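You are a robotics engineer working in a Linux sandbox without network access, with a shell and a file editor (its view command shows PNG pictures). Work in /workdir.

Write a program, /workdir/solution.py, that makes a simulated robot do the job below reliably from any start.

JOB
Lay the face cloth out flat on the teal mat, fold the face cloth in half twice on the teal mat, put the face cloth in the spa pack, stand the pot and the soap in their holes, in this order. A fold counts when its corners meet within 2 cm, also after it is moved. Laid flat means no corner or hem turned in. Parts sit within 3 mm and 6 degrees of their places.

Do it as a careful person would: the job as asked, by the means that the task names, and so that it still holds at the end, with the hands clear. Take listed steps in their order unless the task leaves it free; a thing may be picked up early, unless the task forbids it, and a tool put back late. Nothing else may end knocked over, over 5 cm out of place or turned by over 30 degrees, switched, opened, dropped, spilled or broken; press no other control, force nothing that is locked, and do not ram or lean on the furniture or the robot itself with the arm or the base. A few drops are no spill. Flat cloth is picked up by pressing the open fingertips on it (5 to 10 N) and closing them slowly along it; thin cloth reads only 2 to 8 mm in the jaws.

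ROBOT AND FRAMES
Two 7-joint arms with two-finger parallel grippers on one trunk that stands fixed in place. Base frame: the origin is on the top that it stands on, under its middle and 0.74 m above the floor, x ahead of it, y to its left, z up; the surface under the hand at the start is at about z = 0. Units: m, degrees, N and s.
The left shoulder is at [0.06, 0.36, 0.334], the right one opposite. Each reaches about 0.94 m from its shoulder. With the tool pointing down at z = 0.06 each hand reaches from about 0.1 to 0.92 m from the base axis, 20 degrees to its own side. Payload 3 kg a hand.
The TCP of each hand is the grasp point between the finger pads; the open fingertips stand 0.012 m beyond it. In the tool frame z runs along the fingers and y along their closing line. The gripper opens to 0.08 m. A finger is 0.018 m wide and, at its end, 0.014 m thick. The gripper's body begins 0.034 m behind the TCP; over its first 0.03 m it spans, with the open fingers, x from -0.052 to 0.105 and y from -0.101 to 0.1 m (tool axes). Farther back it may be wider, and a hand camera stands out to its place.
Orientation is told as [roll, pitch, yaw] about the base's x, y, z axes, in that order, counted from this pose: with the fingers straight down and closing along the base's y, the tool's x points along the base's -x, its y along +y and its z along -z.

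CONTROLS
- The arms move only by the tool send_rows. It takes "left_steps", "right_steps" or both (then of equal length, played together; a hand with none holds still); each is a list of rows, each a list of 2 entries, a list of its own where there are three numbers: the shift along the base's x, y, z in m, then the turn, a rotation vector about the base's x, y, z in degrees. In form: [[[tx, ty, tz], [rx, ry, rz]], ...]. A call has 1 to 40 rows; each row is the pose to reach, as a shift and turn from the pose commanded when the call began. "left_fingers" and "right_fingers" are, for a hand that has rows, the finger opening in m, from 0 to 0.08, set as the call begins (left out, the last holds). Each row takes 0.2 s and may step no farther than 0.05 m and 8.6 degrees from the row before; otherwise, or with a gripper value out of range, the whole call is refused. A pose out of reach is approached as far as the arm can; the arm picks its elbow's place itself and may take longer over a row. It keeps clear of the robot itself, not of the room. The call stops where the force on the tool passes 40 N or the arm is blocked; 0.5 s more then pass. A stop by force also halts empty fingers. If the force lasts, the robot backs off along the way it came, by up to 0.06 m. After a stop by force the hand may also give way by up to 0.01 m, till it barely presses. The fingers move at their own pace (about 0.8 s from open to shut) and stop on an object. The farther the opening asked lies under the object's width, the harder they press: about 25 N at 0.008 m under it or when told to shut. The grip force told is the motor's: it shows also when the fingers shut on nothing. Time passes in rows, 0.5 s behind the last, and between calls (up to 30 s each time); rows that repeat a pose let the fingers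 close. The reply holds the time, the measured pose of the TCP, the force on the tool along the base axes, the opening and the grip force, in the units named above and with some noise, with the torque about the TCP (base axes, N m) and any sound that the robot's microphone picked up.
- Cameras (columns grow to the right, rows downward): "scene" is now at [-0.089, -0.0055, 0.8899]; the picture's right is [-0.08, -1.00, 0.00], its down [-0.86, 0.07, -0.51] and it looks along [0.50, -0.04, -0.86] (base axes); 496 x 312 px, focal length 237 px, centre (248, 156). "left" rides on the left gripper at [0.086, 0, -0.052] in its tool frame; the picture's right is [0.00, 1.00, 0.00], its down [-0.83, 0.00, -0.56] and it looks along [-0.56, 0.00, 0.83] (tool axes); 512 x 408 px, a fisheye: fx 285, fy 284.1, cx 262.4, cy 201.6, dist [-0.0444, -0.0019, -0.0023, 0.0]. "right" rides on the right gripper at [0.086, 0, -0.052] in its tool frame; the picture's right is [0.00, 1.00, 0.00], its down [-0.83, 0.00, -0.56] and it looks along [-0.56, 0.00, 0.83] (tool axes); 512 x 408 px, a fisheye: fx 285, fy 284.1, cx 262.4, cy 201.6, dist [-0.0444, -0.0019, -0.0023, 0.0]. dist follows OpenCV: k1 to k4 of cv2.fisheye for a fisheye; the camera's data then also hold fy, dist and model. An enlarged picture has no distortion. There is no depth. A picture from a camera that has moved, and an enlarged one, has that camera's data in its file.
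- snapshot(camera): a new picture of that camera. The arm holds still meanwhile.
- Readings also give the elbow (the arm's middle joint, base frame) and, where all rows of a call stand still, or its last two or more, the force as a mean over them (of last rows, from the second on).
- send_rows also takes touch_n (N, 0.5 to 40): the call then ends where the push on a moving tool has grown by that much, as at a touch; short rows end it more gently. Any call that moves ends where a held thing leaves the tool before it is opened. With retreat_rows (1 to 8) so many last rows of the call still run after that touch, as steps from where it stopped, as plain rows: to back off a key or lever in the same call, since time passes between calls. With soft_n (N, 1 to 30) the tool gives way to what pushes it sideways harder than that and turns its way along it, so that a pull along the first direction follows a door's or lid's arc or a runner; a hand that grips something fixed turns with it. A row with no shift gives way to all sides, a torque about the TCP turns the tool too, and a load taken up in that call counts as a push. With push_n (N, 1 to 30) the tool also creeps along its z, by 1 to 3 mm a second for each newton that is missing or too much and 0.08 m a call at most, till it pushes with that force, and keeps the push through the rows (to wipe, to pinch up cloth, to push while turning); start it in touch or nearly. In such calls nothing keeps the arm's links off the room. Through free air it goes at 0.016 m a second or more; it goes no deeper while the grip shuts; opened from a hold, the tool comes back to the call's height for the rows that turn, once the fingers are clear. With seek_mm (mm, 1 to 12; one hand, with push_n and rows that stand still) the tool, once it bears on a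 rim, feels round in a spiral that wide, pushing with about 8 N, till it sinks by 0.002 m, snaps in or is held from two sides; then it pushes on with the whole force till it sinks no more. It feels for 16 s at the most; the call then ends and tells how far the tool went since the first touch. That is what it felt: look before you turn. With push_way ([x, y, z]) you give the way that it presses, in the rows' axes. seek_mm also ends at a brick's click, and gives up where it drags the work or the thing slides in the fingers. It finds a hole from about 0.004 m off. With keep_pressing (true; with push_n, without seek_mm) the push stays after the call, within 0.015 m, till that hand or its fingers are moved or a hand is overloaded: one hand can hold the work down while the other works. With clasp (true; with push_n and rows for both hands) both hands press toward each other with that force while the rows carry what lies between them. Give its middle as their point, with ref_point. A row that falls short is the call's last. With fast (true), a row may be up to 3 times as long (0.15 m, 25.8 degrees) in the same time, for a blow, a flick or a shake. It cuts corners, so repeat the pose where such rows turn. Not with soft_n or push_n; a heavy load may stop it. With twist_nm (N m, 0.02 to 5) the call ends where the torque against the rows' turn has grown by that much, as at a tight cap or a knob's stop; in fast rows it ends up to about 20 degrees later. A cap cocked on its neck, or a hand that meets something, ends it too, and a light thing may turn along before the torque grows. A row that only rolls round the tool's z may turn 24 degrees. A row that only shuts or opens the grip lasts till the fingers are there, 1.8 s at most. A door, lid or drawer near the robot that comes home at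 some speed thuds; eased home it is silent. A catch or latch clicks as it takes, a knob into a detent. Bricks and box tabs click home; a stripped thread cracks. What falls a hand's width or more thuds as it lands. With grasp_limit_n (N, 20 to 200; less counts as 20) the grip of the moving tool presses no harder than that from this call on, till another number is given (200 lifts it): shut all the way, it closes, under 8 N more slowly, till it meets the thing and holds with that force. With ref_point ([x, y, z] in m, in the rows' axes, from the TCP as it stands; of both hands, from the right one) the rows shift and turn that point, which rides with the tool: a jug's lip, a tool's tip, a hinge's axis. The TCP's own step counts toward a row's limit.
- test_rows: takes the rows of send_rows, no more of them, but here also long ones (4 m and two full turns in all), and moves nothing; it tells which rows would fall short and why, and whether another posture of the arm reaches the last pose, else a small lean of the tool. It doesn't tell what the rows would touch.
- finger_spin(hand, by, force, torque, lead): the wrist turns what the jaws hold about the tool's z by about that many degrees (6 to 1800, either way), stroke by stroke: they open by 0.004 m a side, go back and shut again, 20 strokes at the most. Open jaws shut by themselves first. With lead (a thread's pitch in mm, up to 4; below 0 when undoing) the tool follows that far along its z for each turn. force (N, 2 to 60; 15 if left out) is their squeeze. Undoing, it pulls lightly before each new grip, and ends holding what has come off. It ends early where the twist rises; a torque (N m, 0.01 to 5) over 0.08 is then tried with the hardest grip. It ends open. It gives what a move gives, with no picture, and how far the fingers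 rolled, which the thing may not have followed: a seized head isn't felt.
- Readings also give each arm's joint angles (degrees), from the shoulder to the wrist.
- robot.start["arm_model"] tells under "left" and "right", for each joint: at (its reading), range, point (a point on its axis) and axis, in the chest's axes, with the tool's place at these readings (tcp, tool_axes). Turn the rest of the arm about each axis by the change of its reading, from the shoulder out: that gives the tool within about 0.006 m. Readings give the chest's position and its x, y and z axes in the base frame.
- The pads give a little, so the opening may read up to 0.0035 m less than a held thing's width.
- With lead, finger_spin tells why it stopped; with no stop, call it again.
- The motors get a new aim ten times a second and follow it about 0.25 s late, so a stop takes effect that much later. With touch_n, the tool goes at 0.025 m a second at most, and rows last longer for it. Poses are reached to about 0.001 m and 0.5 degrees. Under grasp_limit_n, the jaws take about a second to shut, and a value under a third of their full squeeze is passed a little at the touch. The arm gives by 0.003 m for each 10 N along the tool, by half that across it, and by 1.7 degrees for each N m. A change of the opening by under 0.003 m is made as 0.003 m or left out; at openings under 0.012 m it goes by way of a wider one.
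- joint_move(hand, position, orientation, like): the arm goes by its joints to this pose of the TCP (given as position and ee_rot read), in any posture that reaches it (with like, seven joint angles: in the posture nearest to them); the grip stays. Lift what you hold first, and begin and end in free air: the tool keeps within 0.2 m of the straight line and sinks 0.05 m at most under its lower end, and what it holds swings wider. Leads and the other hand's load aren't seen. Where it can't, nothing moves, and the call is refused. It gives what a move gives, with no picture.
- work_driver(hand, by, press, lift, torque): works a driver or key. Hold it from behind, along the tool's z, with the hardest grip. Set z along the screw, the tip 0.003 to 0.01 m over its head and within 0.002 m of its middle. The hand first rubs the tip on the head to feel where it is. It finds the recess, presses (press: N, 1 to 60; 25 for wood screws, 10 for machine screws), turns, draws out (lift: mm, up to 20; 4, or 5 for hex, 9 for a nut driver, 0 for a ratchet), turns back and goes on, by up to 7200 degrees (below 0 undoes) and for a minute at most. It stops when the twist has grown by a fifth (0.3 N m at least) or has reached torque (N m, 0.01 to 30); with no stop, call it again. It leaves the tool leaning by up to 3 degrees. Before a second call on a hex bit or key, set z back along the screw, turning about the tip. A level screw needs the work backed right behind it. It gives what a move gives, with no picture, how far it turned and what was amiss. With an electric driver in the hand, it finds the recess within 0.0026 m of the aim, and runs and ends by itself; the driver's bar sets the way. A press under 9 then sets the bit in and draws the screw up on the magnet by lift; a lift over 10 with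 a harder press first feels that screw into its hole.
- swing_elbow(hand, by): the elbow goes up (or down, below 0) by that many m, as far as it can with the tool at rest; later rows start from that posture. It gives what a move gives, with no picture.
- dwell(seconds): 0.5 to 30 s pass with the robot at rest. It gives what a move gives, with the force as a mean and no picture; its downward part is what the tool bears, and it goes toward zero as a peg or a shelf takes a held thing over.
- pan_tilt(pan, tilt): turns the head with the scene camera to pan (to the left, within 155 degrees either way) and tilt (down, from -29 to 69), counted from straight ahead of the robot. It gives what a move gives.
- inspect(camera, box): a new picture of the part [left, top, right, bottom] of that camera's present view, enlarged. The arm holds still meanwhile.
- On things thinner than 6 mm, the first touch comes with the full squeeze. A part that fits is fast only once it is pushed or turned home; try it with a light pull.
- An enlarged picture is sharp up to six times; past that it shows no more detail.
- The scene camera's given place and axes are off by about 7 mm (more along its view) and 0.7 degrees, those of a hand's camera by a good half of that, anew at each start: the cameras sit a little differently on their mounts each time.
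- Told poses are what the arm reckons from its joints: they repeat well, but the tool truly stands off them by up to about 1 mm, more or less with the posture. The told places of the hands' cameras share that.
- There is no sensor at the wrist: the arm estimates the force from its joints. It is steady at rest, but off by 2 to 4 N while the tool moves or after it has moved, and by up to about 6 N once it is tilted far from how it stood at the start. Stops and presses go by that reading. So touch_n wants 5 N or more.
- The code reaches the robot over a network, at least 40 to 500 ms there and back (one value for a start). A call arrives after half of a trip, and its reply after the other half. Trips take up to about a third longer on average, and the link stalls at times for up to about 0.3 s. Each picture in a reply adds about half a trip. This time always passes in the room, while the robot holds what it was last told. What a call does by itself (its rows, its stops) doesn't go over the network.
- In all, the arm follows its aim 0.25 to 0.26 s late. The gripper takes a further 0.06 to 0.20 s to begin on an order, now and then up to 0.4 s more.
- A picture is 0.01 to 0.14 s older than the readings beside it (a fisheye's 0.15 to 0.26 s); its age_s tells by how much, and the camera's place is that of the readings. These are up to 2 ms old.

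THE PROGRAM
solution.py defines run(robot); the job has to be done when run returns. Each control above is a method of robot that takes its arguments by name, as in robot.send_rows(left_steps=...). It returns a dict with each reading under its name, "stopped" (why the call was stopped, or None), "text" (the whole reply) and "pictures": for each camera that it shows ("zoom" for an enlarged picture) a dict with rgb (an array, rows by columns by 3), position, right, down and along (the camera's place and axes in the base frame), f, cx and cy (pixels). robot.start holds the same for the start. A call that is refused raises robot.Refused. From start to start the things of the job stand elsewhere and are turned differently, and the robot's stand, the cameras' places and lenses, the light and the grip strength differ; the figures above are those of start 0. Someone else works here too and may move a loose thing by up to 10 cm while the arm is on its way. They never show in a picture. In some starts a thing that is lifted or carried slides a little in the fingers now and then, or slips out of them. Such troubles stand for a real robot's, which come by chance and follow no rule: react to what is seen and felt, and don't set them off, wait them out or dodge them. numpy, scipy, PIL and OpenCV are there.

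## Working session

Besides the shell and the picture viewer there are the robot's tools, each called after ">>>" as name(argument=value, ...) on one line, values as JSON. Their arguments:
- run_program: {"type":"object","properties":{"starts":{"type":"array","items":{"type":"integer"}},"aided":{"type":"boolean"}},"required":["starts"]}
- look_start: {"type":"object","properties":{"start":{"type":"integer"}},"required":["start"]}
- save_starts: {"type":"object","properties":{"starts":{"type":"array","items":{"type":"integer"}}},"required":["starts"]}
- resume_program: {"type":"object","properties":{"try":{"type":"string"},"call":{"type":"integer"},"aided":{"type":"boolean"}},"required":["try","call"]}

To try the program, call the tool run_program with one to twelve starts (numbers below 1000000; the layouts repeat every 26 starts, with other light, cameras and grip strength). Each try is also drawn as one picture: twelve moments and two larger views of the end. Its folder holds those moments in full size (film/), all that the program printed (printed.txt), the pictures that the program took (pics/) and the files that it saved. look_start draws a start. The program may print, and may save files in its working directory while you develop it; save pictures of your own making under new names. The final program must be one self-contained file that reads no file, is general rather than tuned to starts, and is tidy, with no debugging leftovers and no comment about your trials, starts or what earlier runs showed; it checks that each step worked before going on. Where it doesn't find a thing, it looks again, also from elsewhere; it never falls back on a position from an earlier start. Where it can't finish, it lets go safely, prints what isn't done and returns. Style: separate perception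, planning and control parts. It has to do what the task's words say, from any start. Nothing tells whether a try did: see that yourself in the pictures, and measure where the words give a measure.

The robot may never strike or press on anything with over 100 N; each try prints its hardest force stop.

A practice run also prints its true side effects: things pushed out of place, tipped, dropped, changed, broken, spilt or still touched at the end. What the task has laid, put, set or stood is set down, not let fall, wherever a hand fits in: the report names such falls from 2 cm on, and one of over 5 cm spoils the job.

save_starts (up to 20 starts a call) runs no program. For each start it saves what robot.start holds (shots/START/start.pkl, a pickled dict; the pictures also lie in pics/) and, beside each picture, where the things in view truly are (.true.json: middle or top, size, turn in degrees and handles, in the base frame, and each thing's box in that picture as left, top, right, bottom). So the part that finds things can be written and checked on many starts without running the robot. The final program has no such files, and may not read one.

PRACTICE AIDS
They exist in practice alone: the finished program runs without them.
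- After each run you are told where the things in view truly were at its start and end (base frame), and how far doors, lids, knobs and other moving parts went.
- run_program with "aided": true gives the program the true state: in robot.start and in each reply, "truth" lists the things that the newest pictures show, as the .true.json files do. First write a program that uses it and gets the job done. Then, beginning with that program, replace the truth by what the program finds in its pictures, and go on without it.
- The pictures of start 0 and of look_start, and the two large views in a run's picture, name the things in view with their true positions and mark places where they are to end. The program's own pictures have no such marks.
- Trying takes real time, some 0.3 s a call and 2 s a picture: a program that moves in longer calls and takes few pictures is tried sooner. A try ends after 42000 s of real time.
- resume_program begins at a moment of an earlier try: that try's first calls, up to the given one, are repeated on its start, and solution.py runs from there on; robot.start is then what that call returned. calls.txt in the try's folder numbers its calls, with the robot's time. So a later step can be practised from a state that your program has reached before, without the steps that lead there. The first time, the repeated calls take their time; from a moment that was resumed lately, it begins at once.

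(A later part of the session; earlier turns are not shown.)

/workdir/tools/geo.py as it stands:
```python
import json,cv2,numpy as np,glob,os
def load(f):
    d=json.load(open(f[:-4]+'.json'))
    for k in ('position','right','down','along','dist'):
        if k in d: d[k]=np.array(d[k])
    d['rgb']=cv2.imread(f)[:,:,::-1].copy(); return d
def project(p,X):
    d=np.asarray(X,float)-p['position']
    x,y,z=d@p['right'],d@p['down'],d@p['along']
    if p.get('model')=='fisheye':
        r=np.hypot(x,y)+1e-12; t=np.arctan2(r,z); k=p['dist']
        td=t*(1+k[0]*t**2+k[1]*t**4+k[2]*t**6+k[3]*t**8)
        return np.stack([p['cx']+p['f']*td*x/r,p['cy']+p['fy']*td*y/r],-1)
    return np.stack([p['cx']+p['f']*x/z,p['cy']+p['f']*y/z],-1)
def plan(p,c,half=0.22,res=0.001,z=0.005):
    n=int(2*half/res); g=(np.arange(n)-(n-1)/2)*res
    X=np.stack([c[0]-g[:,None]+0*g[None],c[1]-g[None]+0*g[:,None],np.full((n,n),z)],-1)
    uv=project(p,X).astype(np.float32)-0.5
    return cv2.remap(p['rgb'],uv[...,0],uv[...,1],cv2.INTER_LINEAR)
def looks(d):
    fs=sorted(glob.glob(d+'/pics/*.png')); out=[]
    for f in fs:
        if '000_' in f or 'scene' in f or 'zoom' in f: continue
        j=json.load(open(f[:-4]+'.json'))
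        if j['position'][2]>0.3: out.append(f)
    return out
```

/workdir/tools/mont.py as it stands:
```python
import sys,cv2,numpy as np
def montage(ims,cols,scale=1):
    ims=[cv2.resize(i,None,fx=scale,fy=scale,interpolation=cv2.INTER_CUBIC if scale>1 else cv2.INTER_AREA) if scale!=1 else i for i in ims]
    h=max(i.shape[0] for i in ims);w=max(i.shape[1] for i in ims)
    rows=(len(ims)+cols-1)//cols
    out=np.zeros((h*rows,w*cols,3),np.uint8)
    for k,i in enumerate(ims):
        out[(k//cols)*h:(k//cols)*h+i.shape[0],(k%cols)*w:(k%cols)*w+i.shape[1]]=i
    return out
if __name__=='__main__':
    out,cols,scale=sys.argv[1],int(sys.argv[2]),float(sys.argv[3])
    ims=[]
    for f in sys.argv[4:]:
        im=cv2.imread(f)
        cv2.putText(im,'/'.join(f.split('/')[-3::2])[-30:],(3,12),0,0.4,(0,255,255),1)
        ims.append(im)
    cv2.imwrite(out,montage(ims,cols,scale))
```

```bash
cd /workdir; cat src/parts/e_arms.py src/parts/z_dev.py
```

```text
# ======================================================================================
# Control
# ======================================================================================

class Arms:
    """The robot, led by paths."""

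    def __init__(self, robot):
        self.robot, self.state = robot, dict(robot.start)
        self.cameras = {name: Camera() for name in ('scene', *HANDS)}
        self.at_rest = True

    def call(self, control, **arguments):
        try:
            reply = getattr(self.robot, control)(**arguments)
        except self.robot.Refused as refusal:
            raise Setback(f'{control} was refused: {refusal}') from refusal
        self.state.update(reply)
        return reply

    def pose(self, hand):
        position, (roll, pitch, yaw) = np.array(self.state[f'{hand}_position']), self.state[f'{hand}_ee_rot']
        return np.array([*position, natural_yaw(hand, position[:2], yaw), pitch, roll])

    def where(self, hands):
        return {hand: self.pose(hand) for hand in hands}

    def width(self, hand):
        return self.state[f'{hand}_width']

    def holds(self, hand):
        return self.width(hand) > 0.0018 and self.state[f'{hand}_grip_force'] > 4

    def look(self, camera):
        """A picture, taken once the arms have come to rest."""
        if not self.at_rest:
            self.call('dwell', seconds=0.5)
            self.at_rest = True
        picture = self.call('snapshot', camera=camera)['pictures'][camera]
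        return View(picture, self.cameras[camera], orientation(self.pose(camera)) if camera in HANDS else None)

    def enlarge(self, hand, view, points):
        """A sharper picture of the part of the hand's present view that shows the points."""
        pixels = np.clip(view.project(points), 0, np.array(view.rgb.shape[1::-1]) - 1).astype(int)
        box = [*pixels.min(0).tolist(), *pixels.max(0).tolist()]
        return View(self.call('inspect', camera=hand, box=box)['pictures']['zoom'], view.camera, view.wrist)

    def fill_in(self, path, step, turn):
        path = [{hand: np.array([*each[:3], natural_yaw(hand, each[:2], each[3]), *each[4:]])
                 for hand, each in waypoint.items()} for waypoint in path]
        return interpolate([self.where(path[0]), *path], step, turn)

    def can_follow(self, path):
        rows = as_rows(self.fill_in(path, 0.15, 40)[:40], self.where(path[0]))
        return 'fall short' not in self.call('test_rows', **rows)['text']

    def send(self, waypoints, opening=None, **options):
        """One call's worth of waypoints; tells whether the call ended early, at a touch that was asked for."""
        rows = as_rows(waypoints, self.where(waypoints[0]))
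        fingers = {} if opening is None else {f'{hand}_fingers': float(opening) for hand in waypoints[0]}
        self.at_rest = False
        reason = self.call('send_rows', **rows, **fingers, **options)['stopped']
        if reason and ('left the tool' in reason or not {'touch_n', 'seek_mm'} & set(options)):
            raise Setback(reason)
        return bool(reason)

    def move(self, path, step=0.04, opening=None, **options):
        """Follow the path; tells whether a touch ended the move."""
        waypoints = self.fill_in(path, step, 8)
        for first in range(0, len(waypoints), 40):
            batch = waypoints[first:first + 40]
            if self.send(batch, None if first else opening, **options):
                return True
            if any(length((self.pose(hand) - goal)[:3]) > 0.012 for hand, goal in batch[-1].items()):
                raise Setback('a pose is out of reach')
        return False

    def stay(self, hands, rows=1, opening=None, **options):
        return self.send([self.where(hands)] * rows, opening, **options)

    def route(self, goal):
        return [at_least(self.where(goal), SAFE_HEIGHT), at_least(goal, SAFE_HEIGHT), goal]

    def carry(self, path, step=0.04):
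        """Follow the path with something in every hand that moves."""
        self.move(path, step)
        if not all(map(self.holds, path[0])):
            raise Setback('the fingers lost their hold')

    def unwind(self, hand):
        """Park the hand with the arm in a posture like its first one."""
        with suppress(Setback):
            self.move([at_least(self.where([hand]), 0.2)])
        x, y, z, yaw, pitch, roll = PARKED[hand].tolist()
        self.at_rest = False
        self.call('joint_move', hand=hand, position=[x, y, z], orientation=[roll, pitch, yaw],
                  like=list(self.robot.start[f'{hand}_joint angles']))

    def travel(self, goal, opening=None):
        """Go there by way of a safe height; an arm that gets stuck sets out again from a better posture."""
        try:
            self.move(self.route(goal), 0.045, opening)
        except Setback:
            for hand in goal:
                self.unwind(hand)
            self.move(self.route(goal), 0.045, opening)

    def park(self, hands=HANDS):
        away = {hand: PARKED[hand] for hand in hands if length((self.pose(hand) - PARKED[hand])[:3]) > 0.02}
        if away:
            self.travel(away)

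    def make_way_for(self, hands):
        self.park([hand for hand in HANDS if hand not in hands])

    def visit(self, hand, goal, opening=None):
        """One hand goes there, with the other one out of its way."""
        self.make_way_for([hand])
        self.travel({hand: goal}, opening)

    def feel_down(self, hands, floor):
        """Go straight down till the hands touch something or reach the floor; tells whether they touched."""
        return self.move([at_height(self.where(hands), floor)], 0.01, touch_n=6)

    def rise(self, hands, by):
        self.move([{hand: each + (0, 0, by, 0, 0, 0) for hand, each in self.where(hands).items()}], 0.02)

    def gather(self, hands, push):
        """Press the open fingertips on the cloth below and close them along it."""
        self.feel_down(hands, FINGERTIP + 0.003)
        for _ in range(4):
            before = self.where(hands)
            self.stay(hands, 3, push_n=push)
            if all(before[hand][2] - self.pose(hand)[2] < 0.004 for hand in hands):
                break
        if any(self.pose(hand)[2] > FINGERTIP + 0.027 for hand in hands):
            raise Setback('something hard is under the fingers')
        self.stay(hands, 1, 0, push_n=push)
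        stalled = [hand for hand in hands if self.state[f'{hand}_grip_force'] < 12]
        if stalled:
            self.rise(stalled, 0.002)
            self.stay(stalled, 2, 0)

    def pinch(self, grip, opening, push=8, least=0.0025, inward=None):
        """Pinch up that much cloth. Given a point to move towards, a hand that misses tries again, wider."""
        self.travel(at_height(grip, 0.065), opening)
        hands = list(grip)
        for retries in range(0 if inward is None else 2, -1, -1):
            self.gather(hands, push)
            hands = [hand for hand in hands if self.width(hand) < least]
            if not hands:
                return
            self.stay(hands, 1, opening)
            self.rise(hands, 0.025)
            if retries:
                opening += 0.012
                self.move([{hand: each + (*direction(inward - each[:2]) * 0.011, 0, 0, 0, 0)
                            for hand, each in self.where(hands).items()}], opening=opening)
        self.stay(list(grip), 1, opening)
        raise Setback('the fingers caught too little of the cloth')


class Lookout:
    """Takes the cameras to where they can find and measure things."""

    def __init__(self, arms):
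        self.arms = arms
        self.mat = None
        self.last_seen = {}

    def wide_views(self):
        """Views of the table from one place after another."""
        yield self.arms.look('scene')
        self.arms.park()
        yield self.arms.look('scene')
        for hand, places in (('left', ((0.42, 0.30), (0.52, 0.50), (0.50, 0.0))), ('right', ((0.42, -0.33),))):
            for place in places:
                self.arms.visit(hand, overhead(np.array(place), 0.33, 0))
                yield self.arms.look(hand)

    def locate(self, name, spot, measure):
        """Measure the thing where it was last seen, else wherever a wide view spots it."""
        for guess in itertools.chain([self.last_seen.get(name)], map(spot, self.wide_views())):
            found = None if guess is None else measure(guess)
            if found is not None:
                self.last_seen[name] = found
                return found
        raise Setback(f'the {name} is nowhere to be seen')

    def above(self, point, z=0.25):
        hand = 'left' if point[1] > self.mat.centre[1] - 0.15 else 'right'
        self.arms.visit(hand, overhead(point, z, 0 if hand == 'left' else 90))
        return self.arms.look(hand)

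    def both_above(self, point, yaw=90, pitch=0):
        self.arms.travel({hand: pose(point + Y * side * 0.145, 0.29, -side * yaw, pitch)
                          for hand, side in zip(HANDS, (1, -1))})
        return [self.arms.look(hand) for hand in HANDS]

    def survey(self):
        """Find the mat, and by its edges how the hands' cameras sit."""
        def measure(mat):
            views = self.both_above(mat.centre + X * 0.06, 0, 15)
            views += self.both_above(mat.centre, 90) + self.both_above(mat.centre, 170)
            return calibrate(views, mat)

        self.mat = self.locate('mat', find_mat, measure)

    @staticmethod
    def home_in(guess, look, spot):
        """Look at the guess till what is spotted lies there; gives its frame, or None, and the last view."""
        for _ in range(3):
            view = look(guess.centre)
            found = spot(view, guess.centre)
            if found is None or length(found.centre - guess.centre) < 0.04:
                return found, view
            guess = found
        return None, view

    def pack(self):
        def measure(guess):
            pack, view = self.home_in(guess, self.above, lambda view, _: find_pack(view))
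            return pack and fit_pack(view, pack)

        return self.locate('pack', find_pack, measure)

    def tray(self):
        """The tray's frame, and the cloth's outline if it lies in there. From afar, the cloth marks the tray."""
        cloth = None

        def spot(view):
            outline = find_cloth([view], TRAY_RIM / 2)
            return outline and outline.box

        def measure(guess):
            nonlocal cloth
            tray, view = self.home_in(guess, self.above, find_tray)
            cloth = tray and cloth_in_tray(view, tray)
            return tray

        return self.locate('tray', spot, measure), cloth

    def cloth(self, near):
        """The cloth's outline, and the views that it comes from."""
        views = self.both_above(near)
        seen = find_cloth(views, LAYER)
        if seen is None or length(seen.box.centre - near) > 0.15:
            views = []
            for view in self.wide_views():
                seen = find_cloth([view], 3 * LAYER)
                if seen is not None:
                    views = [self.above(seen.box.centre, 0.3)]
                    break
        outline = views and find_cloth(views, LAYER - 0.001, Grid.around(seen.box.centre, 0.26, 0.001))
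        if not outline:
            raise Setback('the cloth is nowhere to be seen')
        return outline, views

    def stack(self, near, yaw, layers):
        """The folded cloth, from straight above."""
        for _ in range(3):
            self.arms.visit('left', overhead(near + unit(yaw) * 0.02, 0.25, yaw))
            stack = Stack.seen([self.arms.look('left')], near, yaw, layers)
            if stack is None:
                break
            if length(stack.frame.centre - near) < 0.04:
                return stack
            near = stack.frame.centre
        raise Setback('the folded cloth is not where it was left')

    def close_up(self, point, yaw):
        self.arms.visit('left', overhead(point, SAFE_HEIGHT, yaw))
        return self.arms.look('left')

    def hole(self, pack, part):
        """The pack's frame as it best tells the part's hole."""
        view = self.close_up(pack.world(part.hole), seating_yaw(pack, part))
        return fit_hole(view, pack, part) or pack

    def part(self, part):
        """Where the part stands, from two views that also tell the height of its foot."""
        def spot(view, _=None):
            return spot_part(view, part, part.height)

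        def look(point, aside=-0.06):
            hand = 'left' if length(point - SHOULDER['left']) > 0.24 else 'right'
            yaw = heading(point - SHOULDER[hand])
            self.arms.visit(hand, overhead(point + unit(yaw + 90) * aside, 0.15, yaw))
            return self.arms.look(hand)

        def measure(guess):
            guess, view = self.home_in(guess, look, spot)
            if guess is None:
                return None
            views = [view, look(guess.centre, 0.06)]
            starts = [spot_part(view, part, z + part.height) for z in (0, HOLE_FLOOR, INSERT_TOP)]
            fits = [fit_part(views, part, start or guess, lift=True) for start in starts]
            frame, share = max(fits, key=lambda fit: fit[1])
            return frame if share > 0.45 else None

        return self.locate(part.name, spot, measure)

    def held(self, hand, part):
        """Where the part sits in the hand, from the grasp point, along and across the jaws."""
        x, y, z, yaw = self.arms.pose(hand)[:4]
        jaws = Frame(np.array([x, y]), yaw)
        frame, share = fit_part([self.arms.look(hand)], part, Frame(jaws.centre, yaw + 90, z - GRIP_HEIGHT), True)
        return jaws.local(frame.centre) if share > 0.5 else None


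# ---- development wrapper (not part of the program) ----
import os, pickle, time, traceback
DEV = dict(n=0, rec=[], tag='', truth={}, log=open('log.txt', 'w'), arms=None, start=int(os.getcwd().split('start')[-1]))
def say(*a):
    t = DEV['arms'].state['t'] if DEV['arms'] else 0
    DEV['log'].write(f"{DEV['n']:4d} {t:6.1f} " + ' '.join(str(x) for x in a) + '\n'); DEV['log'].flush()
def mm(v): return np.round(np.asarray(v, float) * 1000).astype(int).tolist()
def true(name, key='centre'): return next((t for t in DEV['truth'] if t['name'] == name and key in t), None)
def cloth_truth():
    t = true('face cloth')
    if not t: return ''
    c = np.array(t['own_corners']); xy = c[:, :2]
    far = max(length(a - b) for a in xy for b in xy)
    if t['lies_open'] > 0.65: d = 'sides %s mid %s' % (mm([length(xy[i] - xy[i - 1]) for i in range(4)]), mm(xy.mean(0)))
    elif far > 0.1: d = 'c0-c3 %s c1-c2 %s' % (mm(c[0] - c[3]), mm(c[1] - c[2]))
    else: d = 'x %s y %s z %s SPREAD %d' % (mm(xy[:, 0] - xy[:, 0].mean()), mm(xy[:, 1] - xy[:, 1].mean()), mm(c[:, 2]), round(far * 1000))
    return 'TRUE open %.2f top %d %s' % (t['lies_open'], t['top_z'] * 1000, d)
_call = Arms.call
def call(self, control, **kw):
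    DEV['arms'] = self; DEV['n'] += 1
    r = _call(self, control, **kw)
    if r.get('pictures'):
        DEV['truth'] = r.get('truth') or []
        cam = kw.get('camera')
        DEV['rec'].append(dict(n=DEV['n'], t=self.state['t'], control=control, camera=cam, tag=DEV['tag'], truth=DEV['truth'], width=self.width('left'),
                               pose=self.pose(cam) if cam in HANDS else None))
    for l in r['text'].split('\n'):
        if l and not l.startswith(('t:', 'left_', 'right_', 'left j', 'right j', 'chest', 'head', 'truth', 'stops so far', 'every row')) and 'changed by as much' not in l and control not in ('snapshot', 'inspect'):
            say('   TXT', control, l[:170])
    return r
Arms.call = call
_init = Setback.__init__
def _sinit(self, *a): _init(self, *a); say('SETBACK', *a)
Setback.__init__ = _sinit
def dump():
    pickle.dump(dict(rec=DEV['rec'], notes=DEV.get('notes', []), cams={k: (c.cast, c.mount) for k, c in DEV['arms'].cameras.items()}), open('rec.pkl', 'wb'))
def wrap(cls, name, after=None, tag=False):
    f = getattr(cls, name)
    def g(self, *a, **k):
        if tag: DEV['tag'] = name; say('>>', name)
        r = f(self, *a, **k)
        if after:
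            try: after(self, r, *a, **k)
            except Setback: raise
            except Exception: say('DEVERR', traceback.format_exc())
        return r
    setattr(cls, name, g)
def fr(f): return '%s %.1f z%.1f' % (np.round(f.centre * 1000, 1).tolist(), f.yaw, f.z * 1000)
def tr(name):
    t = true(name); return 'TRUE %s %s tilt %s foot %s' % (mm(t['centre'][:2]), t['yaw'], t['tilt'], t['foot_top_z'][0]) if t else ''
FULL = {'pot': 'night cream pot', 'soap': 'boxed soap'}
def zoom(view, cam, point, half):
    px = view.project(raised(point + box_corners((2 * half, 2 * half)), 0.012)); lo, hi = px.min(0), px.max(0)
    box = [int(max(lo[0], 0)), int(max(lo[1], 0)), int(min(hi[0], 511)), int(min(hi[1], 407))]
    if box[2] - box[0] > 20 and box[3] - box[1] > 20: DEV['arms'].call('inspect', camera=cam, box=box)
def stack_text(s):
    return 'size %s area %.3f ledge x+ %s y- %s y+ %s' % (mm(s.outline.size), s.outline.area / 0.09, mm(s.ledge(0, 1, np.linspace(-.06, -.02, 9))), mm(s.ledge(1, -1, np.linspace(0.02, .06, 9))), mm(s.ledge(1, 1, np.linspace(0.02, .06, 9))))
def after_cloth(self, r, *a):
    o = r[0]
    say('cloth area %.3f' % (o.area / 0.09), 'corners', [(mm(c.point), round(c.angle)) for c in o.corners], 'flat' if flat_corners(o) is not None else '', cloth_truth()); dump()
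def after_stack(self, s, near, yaw, layers):
    say('stack', layers, stack_text(s), cloth_truth()); zoom(s.views[0], 'left', s.frame.centre, 0.10); dump()
def after_fold1(self, s, *a):
    say('RES fold1', stack_text(s), 'w', mm([s.extent(0, 1, l) + s.extent(0, -1, l) for l in (0.12, -0.12)]), cloth_truth())
    for v, cam, side in zip(s.views, HANDS, (1, -1)): zoom(v, cam, s.frame.world((0, side * 0.10)), 0.09)
def after_pinch(self, r, grip, *a, **k):
    say('pinch', *['%s %s w%.1f g%.0f' % (h[0], mm(self.pose(h)[:3]), self.width(h) * 1000, self.state[h + '_grip_force']) for h in grip])
wrap(Lookout, 'survey', lambda s, r: say('mat', fr(s.mat), true('teal mat', 'top')), True)
wrap(Lookout, 'pack', lambda s, r: say('pack', fr(r), tr('spa pack')))
wrap(Lookout, 'hole', lambda s, r, p, part: say('hole', fr(r), 'same' if r is p else '', tr('spa pack')))
wrap(Lookout, 'tray', lambda s, r: say('tray', fr(r[0]), bool(r[1]), tr('face cloth tray')))
wrap(Lookout, 'part', lambda s, r, p: say(p.name, fr(r), tr(FULL[p.name])))
wrap(Lookout, 'held', lambda s, r, h, p: say('held', None if r is None else np.round(r * 1000, 1), 'tcp', np.round(s.arms.pose(h)[:4] * [1000, 1000, 1000, 1], 1).tolist(), tr(FULL[p.name])))
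wrap(Lookout, 'cloth', after_cloth); wrap(Lookout, 'stack', after_stack); wrap(Arms, 'pinch', after_pinch)
wrap(Arms, 'feel_down', lambda s, r, hands, floor: DEV['tag'] in ('insert', 'is_seated', 'pick') and say('felt', r, round(s.pose(hands[0])[2] * 1000, 1), 'torque', s.state[hands[0] + '_torque']))
wrap(Arms, 'gather', lambda s, r, hands, p: say('gather', *['%s %s w%.1f g%.0f' % (h[0], mm(s.pose(h)[:3]), s.width(h) * 1000, s.state[h + '_grip_force']) for h in hands]))
wrap(Arms, 'carry', lambda s, r, path, *a: say('carried', *['%s w%.1f g%.0f' % (h[0], s.width(h) * 1000, s.state[h + '_grip_force']) for h in path[0]]))
for _n in ('lay_from_tray', 'lay_again', 'draw_out', 'drape', 'restore_tray'): wrap(ClothWork, _n, None, True)
wrap(ClothWork, 'stretch', lambda s, r, w: say('stretched', mm(r)))
wrap(ClothWork, 'flatten', lambda s, r, *a, **k: say('RES flat', cloth_truth()))
wrap(ClothWork, 'fold_once', None, True); wrap(ClothWork, 'see_strip', after_fold1)
wrap(ClothWork, 'fold_twice', lambda s, r, *a: say('RES fold2', stack_text(r), cloth_truth()), True)
wrap(ClothWork, 'stow', lambda s, r, *a: say('RES stow', stack_text(r), 'off', mm(r.frame.centre - s.pack.world(BAY)), cloth_truth()), True)
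wrap(PartWork, 'set_on_mat', None, True); wrap(PartWork, 'rub_in', lambda s, r: say('rubbed')); wrap(Arms, 'unwind', None, True); wrap(PartWork, 'pick', None, True); wrap(PartWork, 'insert', None, True)
def after_seated(s, r):
    t, p = true(FULL[s.part.name]), true('spa pack')
    say('RES seated', s.part.name, r, tr(FULL[s.part.name]), t and p and np.round((Frame(np.array(p['centre'][:2]), p['yaw']).local(t['centre'][:2]) - s.part.hole) * 1000, 1)); dump()
wrap(PartWork, 'is_seated', after_seated, True)
_run = run
def run(robot):
    t0 = time.time()
    try: _run(robot)
    except Exception: say('ERROR', traceback.format_exc()); raise
    finally:
        say('END real %d s' % (time.time() - t0))
        if DEV['arms']: dump()
```

```bash
cd /workdir; cat src/parts/f_job.py; cat src/x21.py
```

```text
# ======================================================================================
# The job
# ======================================================================================

class ClothWork:
    """Takes the cloth from its tray to the pack."""
    ROUNDS = 4
    LAYS = 12

    def __init__(self, arms, lookout):
        self.arms, self.lookout = arms, lookout
        self.chance = np.random.default_rng(0)
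        self.site = self.tray = self.pack = None
        self.tray_moved = np.zeros(2)
        self.last_held = []

    def choose_site(self):
        """A place near the mat's middle that leaves the fingers room beside the pack."""
        (x, y), self.pack = self.lookout.mat.centre, self.lookout.pack()
        beside_pack = self.pack.world(box_corners(PACK))[:, 1].min() - 0.195
        self.site = np.array([x, np.clip(beside_pack, y - 0.02, y + 0.01)])

    def shove_tray(self, wanted, tolerance):
        """Move the tray till the shift that is still wanted is small; gives the cloth's outline if it is in there."""
        self.tray, cloth = self.lookout.tray()
        for _ in range(3):
            before, shift = self.tray, wanted()
            if length(shift) < tolerance:
                break
            path = shove_path(before, shift)
            self.arms.visit('left', at_height(path[0], 0.065)['left'], 0.08)
            if not self.arms.feel_down(['left'], path[0]['left'][2]):
                self.arms.move(path, 0.02)
                self.lookout.last_seen['tray'] = replace(before, centre=before.centre + shift)
            self.tray, cloth = self.lookout.tray()
            self.tray_moved += self.tray.centre - before.centre
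        return cloth

    def clear_tray(self):
        return self.shove_tray(lambda: clearing_shift(self.tray, self.site), 0.011)

    def restore_tray(self):
        if length(self.tray_moved) > 0.025:
            self.shove_tray(lambda: -self.tray_moved, 0.025)
        if length(self.tray_moved) > 0.045:
            raise Setback('the tray is not back in its place')

    def set_down(self):
        """Lay whatever the hands still hold of the cloth on the mat."""
        holding = [hand for hand in HANDS if self.arms.holds(hand)]
        if holding:
            hand, other = holding[0], HANDS[holding[0] == 'left']
            with suppress(Setback):
                self.arms.stay([other], 1, 0.05)
                self.arms.park([other])
            with suppress(Setback):
                self.drape(hand)

    def drape(self, hand):
        *lift, lay = draping_path(hand, self.arms.pose(hand), self.site)
        try:
            self.arms.carry(lift)
            self.arms.move([lay], 0.035)
        finally:
            self.let_go([hand])

    def let_go(self, hands, opening=0.05):
        self.arms.stay(hands, 1, opening)
        self.last_held = [self.arms.pose(hand)[:2] for hand in hands]

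    def stretch(self, widest):
        """Draw the hands apart till the cloth between them is taut; gives the gap to keep."""
        left, right = self.arms.where(HANDS).values()
        self.arms.move([abreast((left + right)[:2] / 2, widest, left[2])], 0.005, touch_n=6)
        return length((self.arms.pose('left') - self.arms.pose('right'))[:2]) - 0.004

    def lay(self, way, gap, inset, release):
        start, *path = laying_path(self.site, way, gap, inset, release)
        self.arms.carry([start])
        self.arms.move(path, 0.035)
        self.let_go(HANDS)

    def first_in_reach(self, paths):
        return next((path for path in paths if self.arms.can_follow(path)), None)

    def take_near_corner(self, near, far, opening):
        """The left hand takes the cloth's corner in the tray's near left angle, if it can reach it."""
        arms, tray = self.arms, self.tray
        arms.park(['right'])
        route = self.first_in_reach(arms.route({'left': pose(near, 0.02, tray.yaw + turn, pitch)})
                                    for turn, pitch in ((-90, 0), (90, 0), (-90, 20), (90, -15)))
        if route is None:
            arms.park(['left'])
            return
        arms.travel(at_height(route[-1], 0.12), opening)
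        outline = cloth_in_tray(arms.look('left'), tray)
        if outline is None or length(tray_grip(tray, outline, 1) - near) > 0.025:
            raise Setback('the cloth has moved')
        arms.pinch(route[-1], opening, inward=tray.centre)
        pulls = [[at_height(route[-1], 0.07), {'left': pose(aside_of(near, far), 0.10, tray.yaw - turn)}]
                 for turn in (110, 150, 190, 250)]
        arms.carry(self.first_in_reach(pulls) or pulls[0], 0.03)

    def take_far_corner(self, far, opening):
        arms, tray = self.arms, self.tray
        arms.travel({'right': pose(far - tray.axes[1] * 0.03, 0.16, tray.yaw + 90)}, opening)
        outline = cloth_in_tray(arms.look('right'), tray)
        if outline and length(tray_grip(tray, outline, -1) - far) < 0.04:
            far = tray_grip(tray, outline, -1)
        arms.pinch({'right': pose(far, 0, tray.yaw + 90)}, opening, inward=tray.centre)
        arms.carry([at_height(arms.where(['right']), 0.10)], 0.03)

    def lay_from_tray(self):
        """Take the two corners at the tray's left side, one after the other, and lay the cloth out."""
        outline = self.clear_tray()
        if outline is None:
            raise Setback('the cloth is not in the tray')
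        near, far = tray_grip(self.tray, outline, 1), tray_grip(self.tray, outline, -1)
        self.take_near_corner(near, far, 0.036)
        self.take_far_corner(far, 0.04)
        if not self.arms.holds('left'):
            self.set_down()
            return
        left, right = (each[:2] for each in self.arms.where(HANDS).values())
        middle, gap, line = (left + right) / 2, length(left - right), nearest_turn(heading(left - right), 150)
        self.arms.carry([abreast(middle + (0.03, 0.04), gap, 0.22, line - 15),
                         abreast(middle + (0.05, 0.08), gap, 0.34, max(90, line - 35)),
                         abreast(self.site - X * 0.14, gap, 0.34)])
        self.lay(1, self.stretch(0.29), 0.04, 0.065)

    def has_room(self, spot):
        walls = np.vstack([self.tray.world(box_outline(TRAY)[0]), self.pack.world(box_outline(PACK)[0])])
        return clearance(spot, walls) > 0.036

    def lay_again(self, outline, attempt):
        """Take the cloth by what looks like a hem and lay it anew; failing that, draw it out by one corner."""
        arms, opening = self.arms, 0.036
        options = holds(outline, opening, self.last_held, lambda: self.chance.uniform(0, 0.3 * attempt))
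        options = (hold for hold in options if self.has_room(hold.left) and self.has_room(hold.right))
        for hold in itertools.islice(options, 4 if outline.size[0] > 0.2 else 0):
            if arms.can_follow(arms.route(at_height(hold.waypoint, 0.02)) + lifting_path(hold, self.site)):
                self.last_held = [hold.left, hold.right]
                arms.pinch(hold.waypoint, opening, inward=outline.box.centre)
                hold = replace(hold, left=arms.pose('left')[:2], right=arms.pose('right')[:2])
                arms.carry(lifting_path(hold, self.site))
                gap = length(hold.left - hold.right) if hold.is_hem else self.stretch(0.31)
                self.lay(hold.laying_way, gap, 0.003 + opening / 2, 0.05)
                return
        self.draw_out(outline, opening)

    def draw_out(self, outline, opening):
        for spot, inward in loose_spots(outline, opening, lambda: self.chance.uniform(0, 0.15)):
            hand = 'left' if spot[1] > self.site[1] - 0.12 else 'right'
            grip = {hand: pose(spot, 0.02, natural_yaw(hand, spot, heading(inward) - 90, 180))}
            if self.has_room(spot):
                self.arms.make_way_for([hand])
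                if self.arms.can_follow(self.arms.route(grip)):
                    self.arms.pinch(grip, opening, inward=outline.box.centre)
                    self.drape(hand)
                    return
        raise Setback('the cloth lies out of reach')

    def lies_on_site(self, corners):
        frame = square_frame(corners)
        return abs(frame.yaw) < 20 and all(self.lookout.mat.covers(corner, (MAT, MAT)) for corner in corners)

    def flatten(self, outline):
        """Lay the cloth out till it is seen to lie flat on the mat; gives its outline and corners."""
        for attempt in itertools.count():
            corners = outline and flat_corners(outline, 0.004 * (attempt > 3))
            if corners is not None and self.lies_on_site(corners):
                return outline, corners
            if attempt == self.LAYS:
                raise Setback('the cloth does not lie flat')
            try:
                if outline is None or self.tray.covers(outline.box.centre, TRAY):
                    self.lay_from_tray()
                else:
                    self.lay_again(outline, attempt)
            except Setback:
                self.set_down()
            outline = self.lookout.cloth(self.site)[0]

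    def fold_once(self, outline, corners):
        grip, lift, lay = first_fold(outline, corners, self.site)
        self.arms.pinch(grip, 0.04)
        self.arms.carry(lift, 0.03)
        self.arms.move(lay, 0.025)
        self.let_go(HANDS)
        return self.see_strip()

    def see_strip(self):
        outline, views = self.lookout.cloth(self.site)
        return Stack.seen(views, outline.box.centre, 0, 2)

    def fold_twice(self, strip):
        grip, path = second_fold(strip, 0.052)
        self.arms.park(['right'])
        self.arms.pinch(grip, 0.052, 10, least=0.0077)
        self.arms.move(path, 0.02)
        self.let_go(['left'], 0.07)
        return self.lookout.stack(strip.frame.world((0, -0.075)), strip.frame.yaw, 4)

    def stow(self, square):
        self.pack = self.lookout.pack()
        square = self.lookout.stack(square.frame.centre, square.frame.yaw, 4)
        grip, carry, lay = stowing(square, self.pack, 0.08)
        self.arms.pinch(grip, 0.08, 12, least=0.0125)
        self.arms.carry(carry, 0.03)
        self.arms.move(lay, 0.025)
        self.let_go(['left'], 0.08)
        self.pack = self.lookout.pack()
        return self.lookout.stack(self.pack.world(BAY), lay[-1]['left'][3], 5)

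    def carry_out(self):
        """Flatten, fold, fold and stow; whatever comes out badly sends the cloth back to the first step."""
        for turn in range(self.ROUNDS):
            flat = self.flatten(self.lookout.cloth(self.site)[0] if turn else None)
            try:
                strip = self.fold_once(*flat)
                check_strip(strip)
                square = self.fold_twice(strip)
                check_square(square)
                stowed = self.stow(square)
                check_square(stowed)
                check_in_bay(stowed, self.pack)
                return
            except Setback as setback:
                trouble = setback
                self.set_down()
        raise trouble


class PartWork:
    """Stands the pot or the soap in its hole."""
    TRIES = 6

    def __init__(self, arms, lookout, part):
        self.arms, self.lookout, self.part = arms, lookout, part
        self.pack = None

    def obstacles(self):
        points = [self.pack.world(box_outline(PACK)[0])]
        if self.part is POT:
            with suppress(Setback):
                points.append(self.lookout.part(SOAP).world(SOAP.outline()[0]))
        return np.vstack(points)

    def choose_grasp(self, frame, obstacles, opening):
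        liked = seating_yaw(self.pack, self.part)
        for hand in HANDS:
            self.arms.make_way_for([hand])
            for yaw in grasping_yaws(hand, self.part, frame, obstacles, opening, liked):
                first, *rest = grasping_path(hand, frame, yaw)
                if self.arms.can_follow(self.arms.route(first) + rest):
                    return hand, yaw
        raise Setback(f'the {self.part.name} is out of reach')

    def pick(self, hand, frame, yaw, opening):
        """Grasp the part; gives how it is seen to sit in the fingers."""
        arms, part = self.arms, self.part
        arms.travel(grasping_path(hand, frame, yaw)[0])
        frame, share = fit_part([arms.look(hand)], part, frame)
        if not part.is_round:
            yaw = nearest_turn(frame.yaw - 90, yaw, 180)
        arms.move(grasping_path(hand, frame, yaw)[1:2], opening=opening)
        again, share_again = fit_part([arms.look(hand)], part, frame)
        if min(share, share_again) < 0.45 or length(again.centre - frame.centre) > 0.006:
            raise Setback(f'the {part.name} has moved')
        arms.feel_down([hand], frame.z + GRIP_HEIGHT)
        if arms.pose(hand)[2] > frame.z + GRIP_HEIGHT + 0.005:
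            raise Setback(f'the fingers do not fit round the {part.name}')
        arms.stay([hand], 3, 0, grasp_limit_n=20)
        if abs(arms.width(hand) - part.size[0]) > 0.004:
            self.let_go(hand)
            raise Setback(f'the fingers missed the {part.name}')
        return self.lookout.held(hand, part)

    def sink(self):
        """Lower the part till it bears on something; gives how far it then stands above the hole's floor."""
        seated = HOLE_FLOOR + GRIP_HEIGHT
        self.arms.feel_down(['left'], seated - 0.002)
        return self.arms.pose('left')[2] - seated

    def rub_in(self):
        """Press the part down and move it to and fro along the jaws, so that an end on the rim slips off."""
        here = self.arms.pose('left')
        self.arms.send(solo('left', *[here + (*unit(here[3]) * shift, 0, 0, 0, 0)
                                      for shift in (0, 0.002, 0.004, 0.002, -0.001, -0.004, -0.002, 0)]), push_n=6)

    def insert(self, grasped):
        arms, part = self.arms, self.part
        here, yaw = arms.pose('left'), seating_yaw(self.pack, part)
        places = way_to_hole(self.pack, part, here[:2])
        arms.carry(carrying_path('left', places, here[3], yaw), 0.03)
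        held = self.lookout.held('left', part)
        slide = 0.0 if held is None or grasped is None else held[0] - grasped[0]
        goal = places[-1] - unit(yaw) * slide * (abs(slide) > 0.0025)
        arms.move(solo('left', pose(goal, 0.06, yaw)), 0.01)
        proud = self.sink()
        if proud > 0.009:
            arms.stay(['left'], 3, push_n=8, seek_mm=5)
            proud = self.sink()
        if proud > 0.003:
            self.rub_in()
            proud = self.sink()
        if proud > 0.009:
            raise Setback(f'the {part.name} does not go into its hole')
        self.let_go('left')

    def let_go(self, hand):
        self.arms.stay([hand], 3, min(self.arms.width(hand) + 0.008, 0.08))
        self.arms.rise([hand], 0.04)
        self.lookout.last_seen[self.part.name] = Frame(self.arms.pose(hand)[:2])

    def set_on_mat(self, hand):
        """Set the held part down where the left hand takes it with ease."""
        here, handy = self.arms.pose(hand), self.lookout.mat.world((-0.08, 0.08))
        places = [here[:2], handy]
        if self.pack.covers(here[:2], PACK):
            places[1:] = way_to_hole(self.pack, self.part, handy)[-2::-1]
        try:
            self.arms.carry(carrying_path(hand, places, here[3], heading(handy - SHOULDER[hand])), 0.03)
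        finally:
            self.arms.feel_down([hand], GRIP_HEIGHT - 0.005)
            self.let_go(hand)

    def is_seated(self):
        """Whether the part is seen at its hole and its top is felt to be as low as it belongs."""
        arms, part, pack = self.arms, self.part, self.pack
        hole, yaw = pack.world(part.hole), seating_yaw(pack, part)
        frame, share = fit_part([self.lookout.close_up(hole, yaw)], part, Frame(hole, pack.yaw, HOLE_FLOOR))
        if share < 0.4 or length(frame.centre - hole) > 0.008:
            return False
        top = HOLE_FLOOR + part.height + FINGERTIP
        arms.move(solo('left', pose(hole, top + 0.025, yaw)), opening=0)
        touched = arms.feel_down(['left'], top - 0.004)
        felt = arms.pose('left')[2]
        arms.rise(['left'], 0.04)
        return touched and felt < top + 0.003

    def attempt(self):
        """One go at bringing the part home; tells whether it sits in its hole afterwards."""
        part = self.part
        self.pack = self.lookout.pack()
        obstacles, frame = self.obstacles(), self.lookout.part(part)
        at_hole = length(frame.centre - self.pack.world(part.hole)) < 0.008
        if at_hole and self.is_seated():
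            return True
        if not at_hole:
            self.pack = self.lookout.hole(self.pack, part)
        in_pack = self.pack.covers(frame.centre, PACK)
        frame = replace(frame, z=max(frame.z, HOLE_FLOOR) if in_pack else 0.0)
        opening = part.size[0] + (0.01 if in_pack else 0.018)
        hand, yaw = self.choose_grasp(frame, obstacles, opening)
        grasped = self.pick(hand, frame, yaw, opening)
        if hand == 'right' or at_hole:
            self.set_on_mat(hand)
            return False
        self.insert(grasped)
        return self.is_seated()

    def carry_out(self):
        trouble = Setback(f'the {self.part.name} does not sit in its hole')
        for _ in range(self.TRIES):
            try:
                if self.attempt():
                    return
            except Setback as setback:
                trouble = setback
                for hand in filter(self.arms.holds, HANDS):
                    with suppress(Setback):
                        self.set_on_mat(hand)
        raise trouble


def run(robot):
    arms = Arms(robot)
    lookout = Lookout(arms)
    cloth = ClothWork(arms, lookout)
    steps = [('find the mat', lookout.survey),
             ('find the pack', cloth.choose_site),
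             ('lay out, fold and stow the cloth', cloth.carry_out),
             ('stand the pot in its hole', PartWork(arms, lookout, POT).carry_out),
             ('stand the soap in its hole', PartWork(arms, lookout, SOAP).carry_out)]
    for index, (name, step) in enumerate(steps):
        try:
            step()
        except Setback as setback:
            print(f'Not done: {name} ({setback})')
            if index < 2:
                break
    for name, step in (('put the tray back', cloth.restore_tray), ('take the hands clear', arms.park)):
        try:
            step()
        except Setback as setback:
            print(f'Not done: {name} ({setback})')
ClothWork.ROUNDS, ClothWork.LAYS, PartWork.TRIES = 2, 5, 3
```

```bash
cd /workdir; cat tools/dry.py tools/off.py tools/looks.py tools/res.sh; nproc; free -g
```

```text
"""Dry run of solution.py against a fake robot with a crude renderer (catches python errors and refused rows)."""
import sys,os,pickle,json,runpy,numpy as np,cv2
from scipy.spatial.transform import Rotation as Rot
st=sys.argv[1]; FAIL=float(os.environ.get('FAIL',0)); rng=np.random.default_rng(int(os.environ.get('SEED',0)))
U=lambda a:np.array([np.cos(np.radians(a)),np.sin(np.radians(a))])
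CAM=np.array([[0,1,0],[-0.829,0,-0.559],[-0.559,0,0.829]]); DOWN=np.diag([-1.,1,-1]); H=('left','right')
def loc(P,c,yaw): d=P-c; return d@U(yaw),d@U(yaw+90)
def box(P,c,yaw,sx,sy): a,b=loc(P,c,yaw); return (abs(a)<sx/2)&(abs(b)<sy/2)
class Fake:
    class Refused(Exception): pass
    def __init__(s):
        s.start=pickle.load(open('/workdir/shots/%d/start.pkl'%(int(st)%26),'rb'))
        T=json.load(open('/workdir/shots/%d/pics/000_scene.true.json'%(int(st)%26)))['things']
        g=lambda n,k='centre':next(([np.array(t[k][:2]),t.get('yaw',0),0.0] for t in T if t['name']==n and k in t),None)
        s.mat=g('teal mat','top'); s.tray=g('face cloth tray') or [g('face cloth')[0],90,0]; s.pack=g('spa pack'); s.pot=g('night cream pot'); s.soap=g('boxed soap')
        s.cloth=['tray']; s.held={}; s.s=dict(s.start,stopped=None,text='',pictures={}); s.n=0; s.rays={}; s.w={}
    def shape(s):
        k=s.cloth[0]
        if k=='tray': return s.tray[0],s.tray[1],0.17,0.195,0.02
        return (s.cloth[1],s.cloth[2])+{'curl':(.23,.3,.005),'flat':(.298,.3,.005),'strip':(.148,.305,.008),'square':(.155,.16,.02)}[k]
    def render(s,p):
        h,w=p['rgb'].shape[:2]; key=(w,p['f'])
        if key not in s.rays:
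            u,v=np.meshgrid(np.arange(w)+.5-p['cx'],np.arange(h)+.5-p['cy']); x,y=u/p['f'],v/p.get('fy',p['f'])
            if p.get('model')=='fisheye':
                td=np.hypot(x,y)+1e-9; t=td.copy()
                for _ in range(8): t=td/(1+sum(k*t**(2*i+2) for i,k in enumerate(p['dist'])))
                s.rays[key]=np.stack([np.sin(t)*x/td,np.sin(t)*y/td,np.cos(t)],-1)
            else: s.rays[key]=np.stack([x,y,np.ones_like(x)],-1)
        D=s.rays[key]@np.array([p['right'],p['down'],p['along']]); o=np.array(p['position']); S=(D[...,:2]/np.maximum(-D[...,2:],1e-3)).astype(np.float32)
        im=np.full((h,w,3),150.); P=lambda z:o[:2]+S*(o[2]-z)
        im[box(P(0),s.mat[0],0,.39,.39)]=(40,95,100); L=[]
        pc,py=s.pack[:2]; hp=pc+U(py)*.1033-U(py+90)*.0516; hs=pc+U(py)*.1033+U(py+90)*.036
        holes=lambda Q:(np.linalg.norm(Q-hp,axis=-1)<.0195)|box(Q,hs,py,.037,.089)
        L+=[(.004,lambda Q:box(Q,pc,py,.286,.212),(215,210,200)),(.002,lambda Q:box(Q,*s.tray[:2],.19,.21),(150,148,145))]
        for z in(.008,.012,.017,.022): L.append((z,lambda Q:box(Q,pc+U(py)*.103,py,.074,.2)&~holes(Q),(30,75,80)))
        for z in(0,.007,.014,.021,.028,.035): L.append((z,lambda Q:box(Q,pc,py,.286,.212)&~box(Q,pc,py,.276,.202),(70,105,55)))
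        L.append((.039,lambda Q:box(Q,*s.tray[:2],.19,.21)&~box(Q,*s.tray[:2],.182,.202),(225,222,220)))
        if 'cloth' not in s.held.values() or s.cloth[0]=='tray': c=s.shape(); L.append((c[4],lambda Q:box(Q,*c[:4]),(200,130,140)))
        for dz in(0,.008,.016,.023,.027,.032): L.append((s.pot[2]+dz,lambda Q:np.linalg.norm(Q-s.pot[0],axis=-1)<.0175,(50,50,110) if dz>.02 else (220,220,220)))
        for dz in(0,.004,.009,.013,.018,.022,.027): L.append((s.soap[2]+dz,lambda Q:box(Q,*s.soap[:2],.033,.085),(200,165,60)))
        for z,f,col in sorted(L,key=lambda l:l[0]): im[f(P(z))]=col
        return cv2.GaussianBlur(im,(0,0),0.6).astype(np.uint8)
    def snapshot(s,camera):
        s.n+=1; p=dict(s.start['pictures'][camera])
        if camera in H:
            T=Rot.from_euler('xyz',s.s[camera+'_ee_rot'],degrees=True).as_matrix()@DOWN; A=CAM@T.T
            p.update(position=np.array(s.s[camera+'_position'])+T@[.086,0,-.052],right=A[0],down=A[1],along=A[2])
        p['rgb']=s.render(p)
        if os.environ.get('SAVE'): cv2.imwrite('%03d.png'%s.n,p['rgb'][...,::-1])
        return dict(s.s,pictures={camera:p},stopped=None)
    def inspect(s,camera,box):
        assert all(isinstance(b,int) for b in box) and box[0]<box[2] and box[1]<box[3]
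        r=s.snapshot(camera); return dict(r,pictures={'zoom':r['pictures'][camera]})
    def test_rows(s,**k): json.dumps(k); s.n+=1; return dict(stopped=None,text='left hand would fall short' if rng.random()<FAIL else 'every row is in reach',pictures={})
    def send_rows(s,**k):
        s.n+=1; s.s=dict(s.s,stopped=None); L=set(); json.dumps(k); rel=[]
        for h in H:
            if h+'_steps' not in k: assert h+'_fingers' not in k; continue
            R=k[h+'_steps']; assert 1<=len(R)<=40; L.add(len(R)); p,q=np.zeros(3),Rot.identity(); p0=np.array(s.s[h+'_position'])
            f=k.get(h+'_fingers')
            if f is not None:
                assert 0<=f<=0.08; s.s[h+'_width']=f; s.s[h+'_grip_force']=20 if f==0 else 0
                if f>0 and h in s.held: rel.append((h,s.held.pop(h),p0))
                if f==0 and h in s.held: s.s[h+'_width']=s.w[h]
                elif f==0 and p0[2]<0.045 and rng.random()>FAIL:
                    n=next((n for n in('pot','soap') if np.linalg.norm(getattr(s,n)[0]-p0[:2])<.01),'cloth'); s.held[h]=n
                    s.s[h+'_width']={'pot':.0336,'soap':.0326}.get(n) or {'strip':.009,'square':.016}.get(s.cloth[0],.004); s.w=dict(getattr(s,'w',{}),**{h:s.s[h+'_width']}); s.at=p0
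            for a,b in R:
                b=Rot.from_rotvec(b,degrees=True); assert np.linalg.norm(a-p)<=0.05 and np.degrees((b*q.inv()).magnitude())<=8.6,(a,p); p,q=np.array(a),b
            p1=p+p0
            if 'touch_n' in k and h not in s.held:
                for n,ht in(('pot',.032),('soap',.027)):
                    t=getattr(s,n)
                    if s.s[h+'_width']<.01 and np.linalg.norm(t[0]-p1[:2])<.01 and p1[2]<t[2]+ht+.012: p1[2]=t[2]+ht+.012; s.s['stopped']='touch'
            if abs(p0[2]-.028)<.002 and abs(p1[2]-.028)<.002 and len(R)>2 and h not in s.held and f is None and np.linalg.norm(p)>.005: s.tray[0]=s.tray[0]+np.array(R[-2][0][:2])-R[0][0][:2]
            assert p1[2]>0.008,p1
            s.s[h+'_position']=list(p1); e=(q*Rot.from_euler('xyz',s.s[h+'_ee_rot'],degrees=True)).as_euler('xyz',degrees=True); s.s[h+'_ee_rot']=list(e)
            if s.held.get(h) in('pot','soap'):
                setattr(s,s.held[h],[p1[:2],e[2]+90,max(p1[2]-.0275,0)])
                if rng.random()<FAIL/2: getattr(s,s.held.pop(h))[2]=0; s.s[h+'_width']=0; s.s['stopped']='the held thing left the tool'
            elif h in s.held and rng.random()<FAIL/8: s.held.pop(h); s.s[h+'_width']=0; s.s['stopped']='the held thing left the tool'; s.cloth=['curl',s.mat[0],20]
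        for h,n,p0 in rel[:1]:
            if n!='cloth': getattr(s,n)[2]=.008 if box(p0[:2],*s.pack[:2],.28,.21) else 0; continue
            c=s.cloth; site=np.array([.5,s.mat[0][1]+.005])
            if np.linalg.norm(p0-s.at)<.01: continue
            if len(rel)==2: s.cloth=['curl',site,0] if c[0]=='tray' else ['strip',site+[.015,0],0] if c[0]=='flat' and p0[2]<.03 else ['flat',site,2]
            elif c[0]=='strip' and p0[2]<.048: s.cloth=['square',c[1]-[0,.075],0]
            elif c[0]=='square' and p0[1]>s.mat[0][1]+.19: s.cloth=['square',s.pack[0]-U(s.pack[1])*.038,s.pack[1]-90]
            else: s.cloth=['curl',site,35]
        assert len(L)==1; s.s['t']+=0.2*L.pop()+0.7
        return s.s
    def __getattr__(s,n):
        assert n in('pan_tilt','dwell','swing_elbow','joint_move'),n
        return lambda **k: s.s
os.makedirs('/tmp/dry_start'+st,exist_ok=True); os.chdir('/tmp/dry_start'+st)
f=Fake(); runpy.run_path('/workdir/solution.py')['run'](f); print('dry ok',f.n,round(f.s['t']),file=sys.stderr)
"""Offline helpers: load the program's parts and saved pictures."""
import sys,glob,json,os,types,numpy as np,cv2
sys.path.insert(0,'/workdir/tools')
from geo import load
from mont import montage
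from scipy.spatial.transform import Rotation as Rot
M=types.ModuleType('M'); sys.modules['M']=M
exec(compile(''.join(open(f).read() for f in sorted(glob.glob('/workdir/src/parts/[a-y]_*.py'))),'main','exec'),M.__dict__)
CAM=np.array([[0,1,0],[-0.829,0,-0.559],[-0.559,0,0.829]]); DOWN=np.diag([-1.,1,-1])
def view(f,cams):
    p=load(f); kind=f[:-4].split('_')[-1]
    if kind in('scene','zoom'): return M.View(p,cams['scene'])
    T=np.array([p['right'],p['down'],p['along']]).T@CAM
    return M.View(p,cams[kind],Rot.from_matrix(T@DOWN))
def cams(): return {k:M.Camera() for k in('scene','left','right')}
def truth(s,n,k='centre'):
    return next((t for t in json.load(open(f'/workdir/shots/{s%26}/pics/000_scene.true.json'))['things'] if t['name']==n and k in t),None)
def plan(v,c,half,res,z):
    n=int(2*half/res); g=(np.arange(n)-(n-1)/2)*res
    X=np.stack([c[0]-g[:,None]+0*g[None],c[1]-g[None]+0*g[:,None],np.full((n,n),z)],-1)
    uv=v.project(X).astype(np.float32)-0.5
    im=cv2.remap(np.asarray(v.picture['rgb'],np.uint8),uv[...,0],uv[...,1],cv2.INTER_CUBIC)[:,:,::-1].copy()
    return im,(lambda p:(int(round((c[1]-p[1])/res+(n-1)/2)),int(round((c[0]-p[0])/res+(n-1)/2))))
import pickle
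class Run:
    """A try made with the development wrapper."""
    def __init__(s,d):
        s.d=d if d.startswith('/') else '/workdir/runs/'+d; s.start=int(s.d.split('start')[-1]); R=pickle.load(open(s.d+'/rec.pkl','rb')); s.rec=R['rec']; s.notes=R.get('notes')
        s.cams={k:M.Camera(c,m) for k,(c,m) in R['cams'].items()}; s.log=open(s.d+'/log.txt').read().split('\n')
        fs=sorted((f for f in glob.glob(s.d+'/pics/*.png') if not os.path.basename(f).startswith('000_')),key=lambda f:int(os.path.basename(f).split('_')[0]))
        for r,f in zip(s.rec,fs):
            assert f[:-4].split('_')[-1]==('zoom' if r['control']=='inspect' else r['camera']),(f,r['n'],r['camera'])
            r['file']=f
    def file(s,r): return r['file']
    def view(s,r): return M.View(load(s.file(r)),s.cams[r['camera']],None if r['pose'] is None else M.orientation(r['pose']))
    def at(s,n): return next(r for r in s.rec if r['n']==n)
    def lines(s,pat):
        import re; return [(int(l[:4]),l) for l in s.log if re.search(pat,l) and l[:4].strip().isdigit()]
def tru(r,name,key='centre'): return next((t for t in r['truth'] if t['name']==name and key in t),None)
def runs(*ns): return [Run(d) for n in ns for d in sorted(glob.glob('/workdir/runs/%03d_start*'%n),key=lambda d:int(d.split('start')[-1])) if os.path.exists(d+'/rec.pkl')]
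"""looks.py RUN START...: plan views of every cloth look with the truth's corners."""
import sys; sys.path.insert(0,'/workdir/tools')
from off import *
run=int(sys.argv[1]); rows=[]
for s in sys.argv[2:]:
    R=Run('%03d_start%s'%(run,s)); ims=[]
    pin=R.lines(r'^ +\d+ +[\d.]+ pinch')
    ls=R.lines('cloth area')
    for k,(n,l) in enumerate(ls):
        recs=[r for r in R.rec if r['n']<=n and r['control']=='snapshot'][-2:]
        if recs[0]['n']!=recs[1]['n']-1: recs=recs[1:]
        c=np.array([0.5,R.rec[1]['pose'][1]-0.145]); P=[plan(R.view(r),c,0.27,0.0018,0.005) for r in recs]
        im,px=P[0]
        if len(P)>1: im[:,im.shape[1]//2:]=P[1][0][:,im.shape[1]//2:]
        t=tru(recs[-1],'face cloth')
        if t:
            for i,q in enumerate(t['own_corners']): cv2.circle(im,px(q),2,(0,255,255),-1); cv2.putText(im,str(i),px(q),0,0.4,(0,255,255),1)
        nx=ls[k+1][0] if k+1<len(ls) else 1e9
        import re
        for m,pl in pin:
            if n<m<nx:
                for x,y in re.findall(r'\[(-?\d+), (-?\d+), ',pl): cv2.drawMarker(im,px((int(x)/1000,int(y)/1000)),(255,255,255),cv2.MARKER_CROSS,8)
                break
        cv2.putText(im,'%s:%d'%(s,n),(3,14),0,0.5,(255,255,255),1); ims.append(im)
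    rows+= [ims[i:i+6] for i in range(0,len(ims),6)]
blank=np.zeros_like(rows[0][0])
cv2.imwrite('/workdir/view/m.png',np.vstack([np.hstack(r+[blank]*(6-len(r))) for r in rows]))
#!/bin/bash
cd /workdir; N=$1; shift
for s in "$@"; do echo -n "== $s "; grep -E "^RES|^shut|TXT|Error" runs/${N}_start$s/log.txt | sed -E 's/^shut t ([0-9.]+) \|l [^w]*w([0-9.]+) g([0-9.]+) \|r [^w]*w([0-9.]+) g([0-9.]+)/w \2 \4/; s/ 0\.0(79|80|49|50|8|5)[0-9]?$//' | cut -c1-140 | tr '\n' ';' | sed 's/RES/\n /g'; echo; done
2
               total        used        free      shared  buff/cache   available
Mem:               3           0           3           0           0           3
Swap:              0           0           0
```

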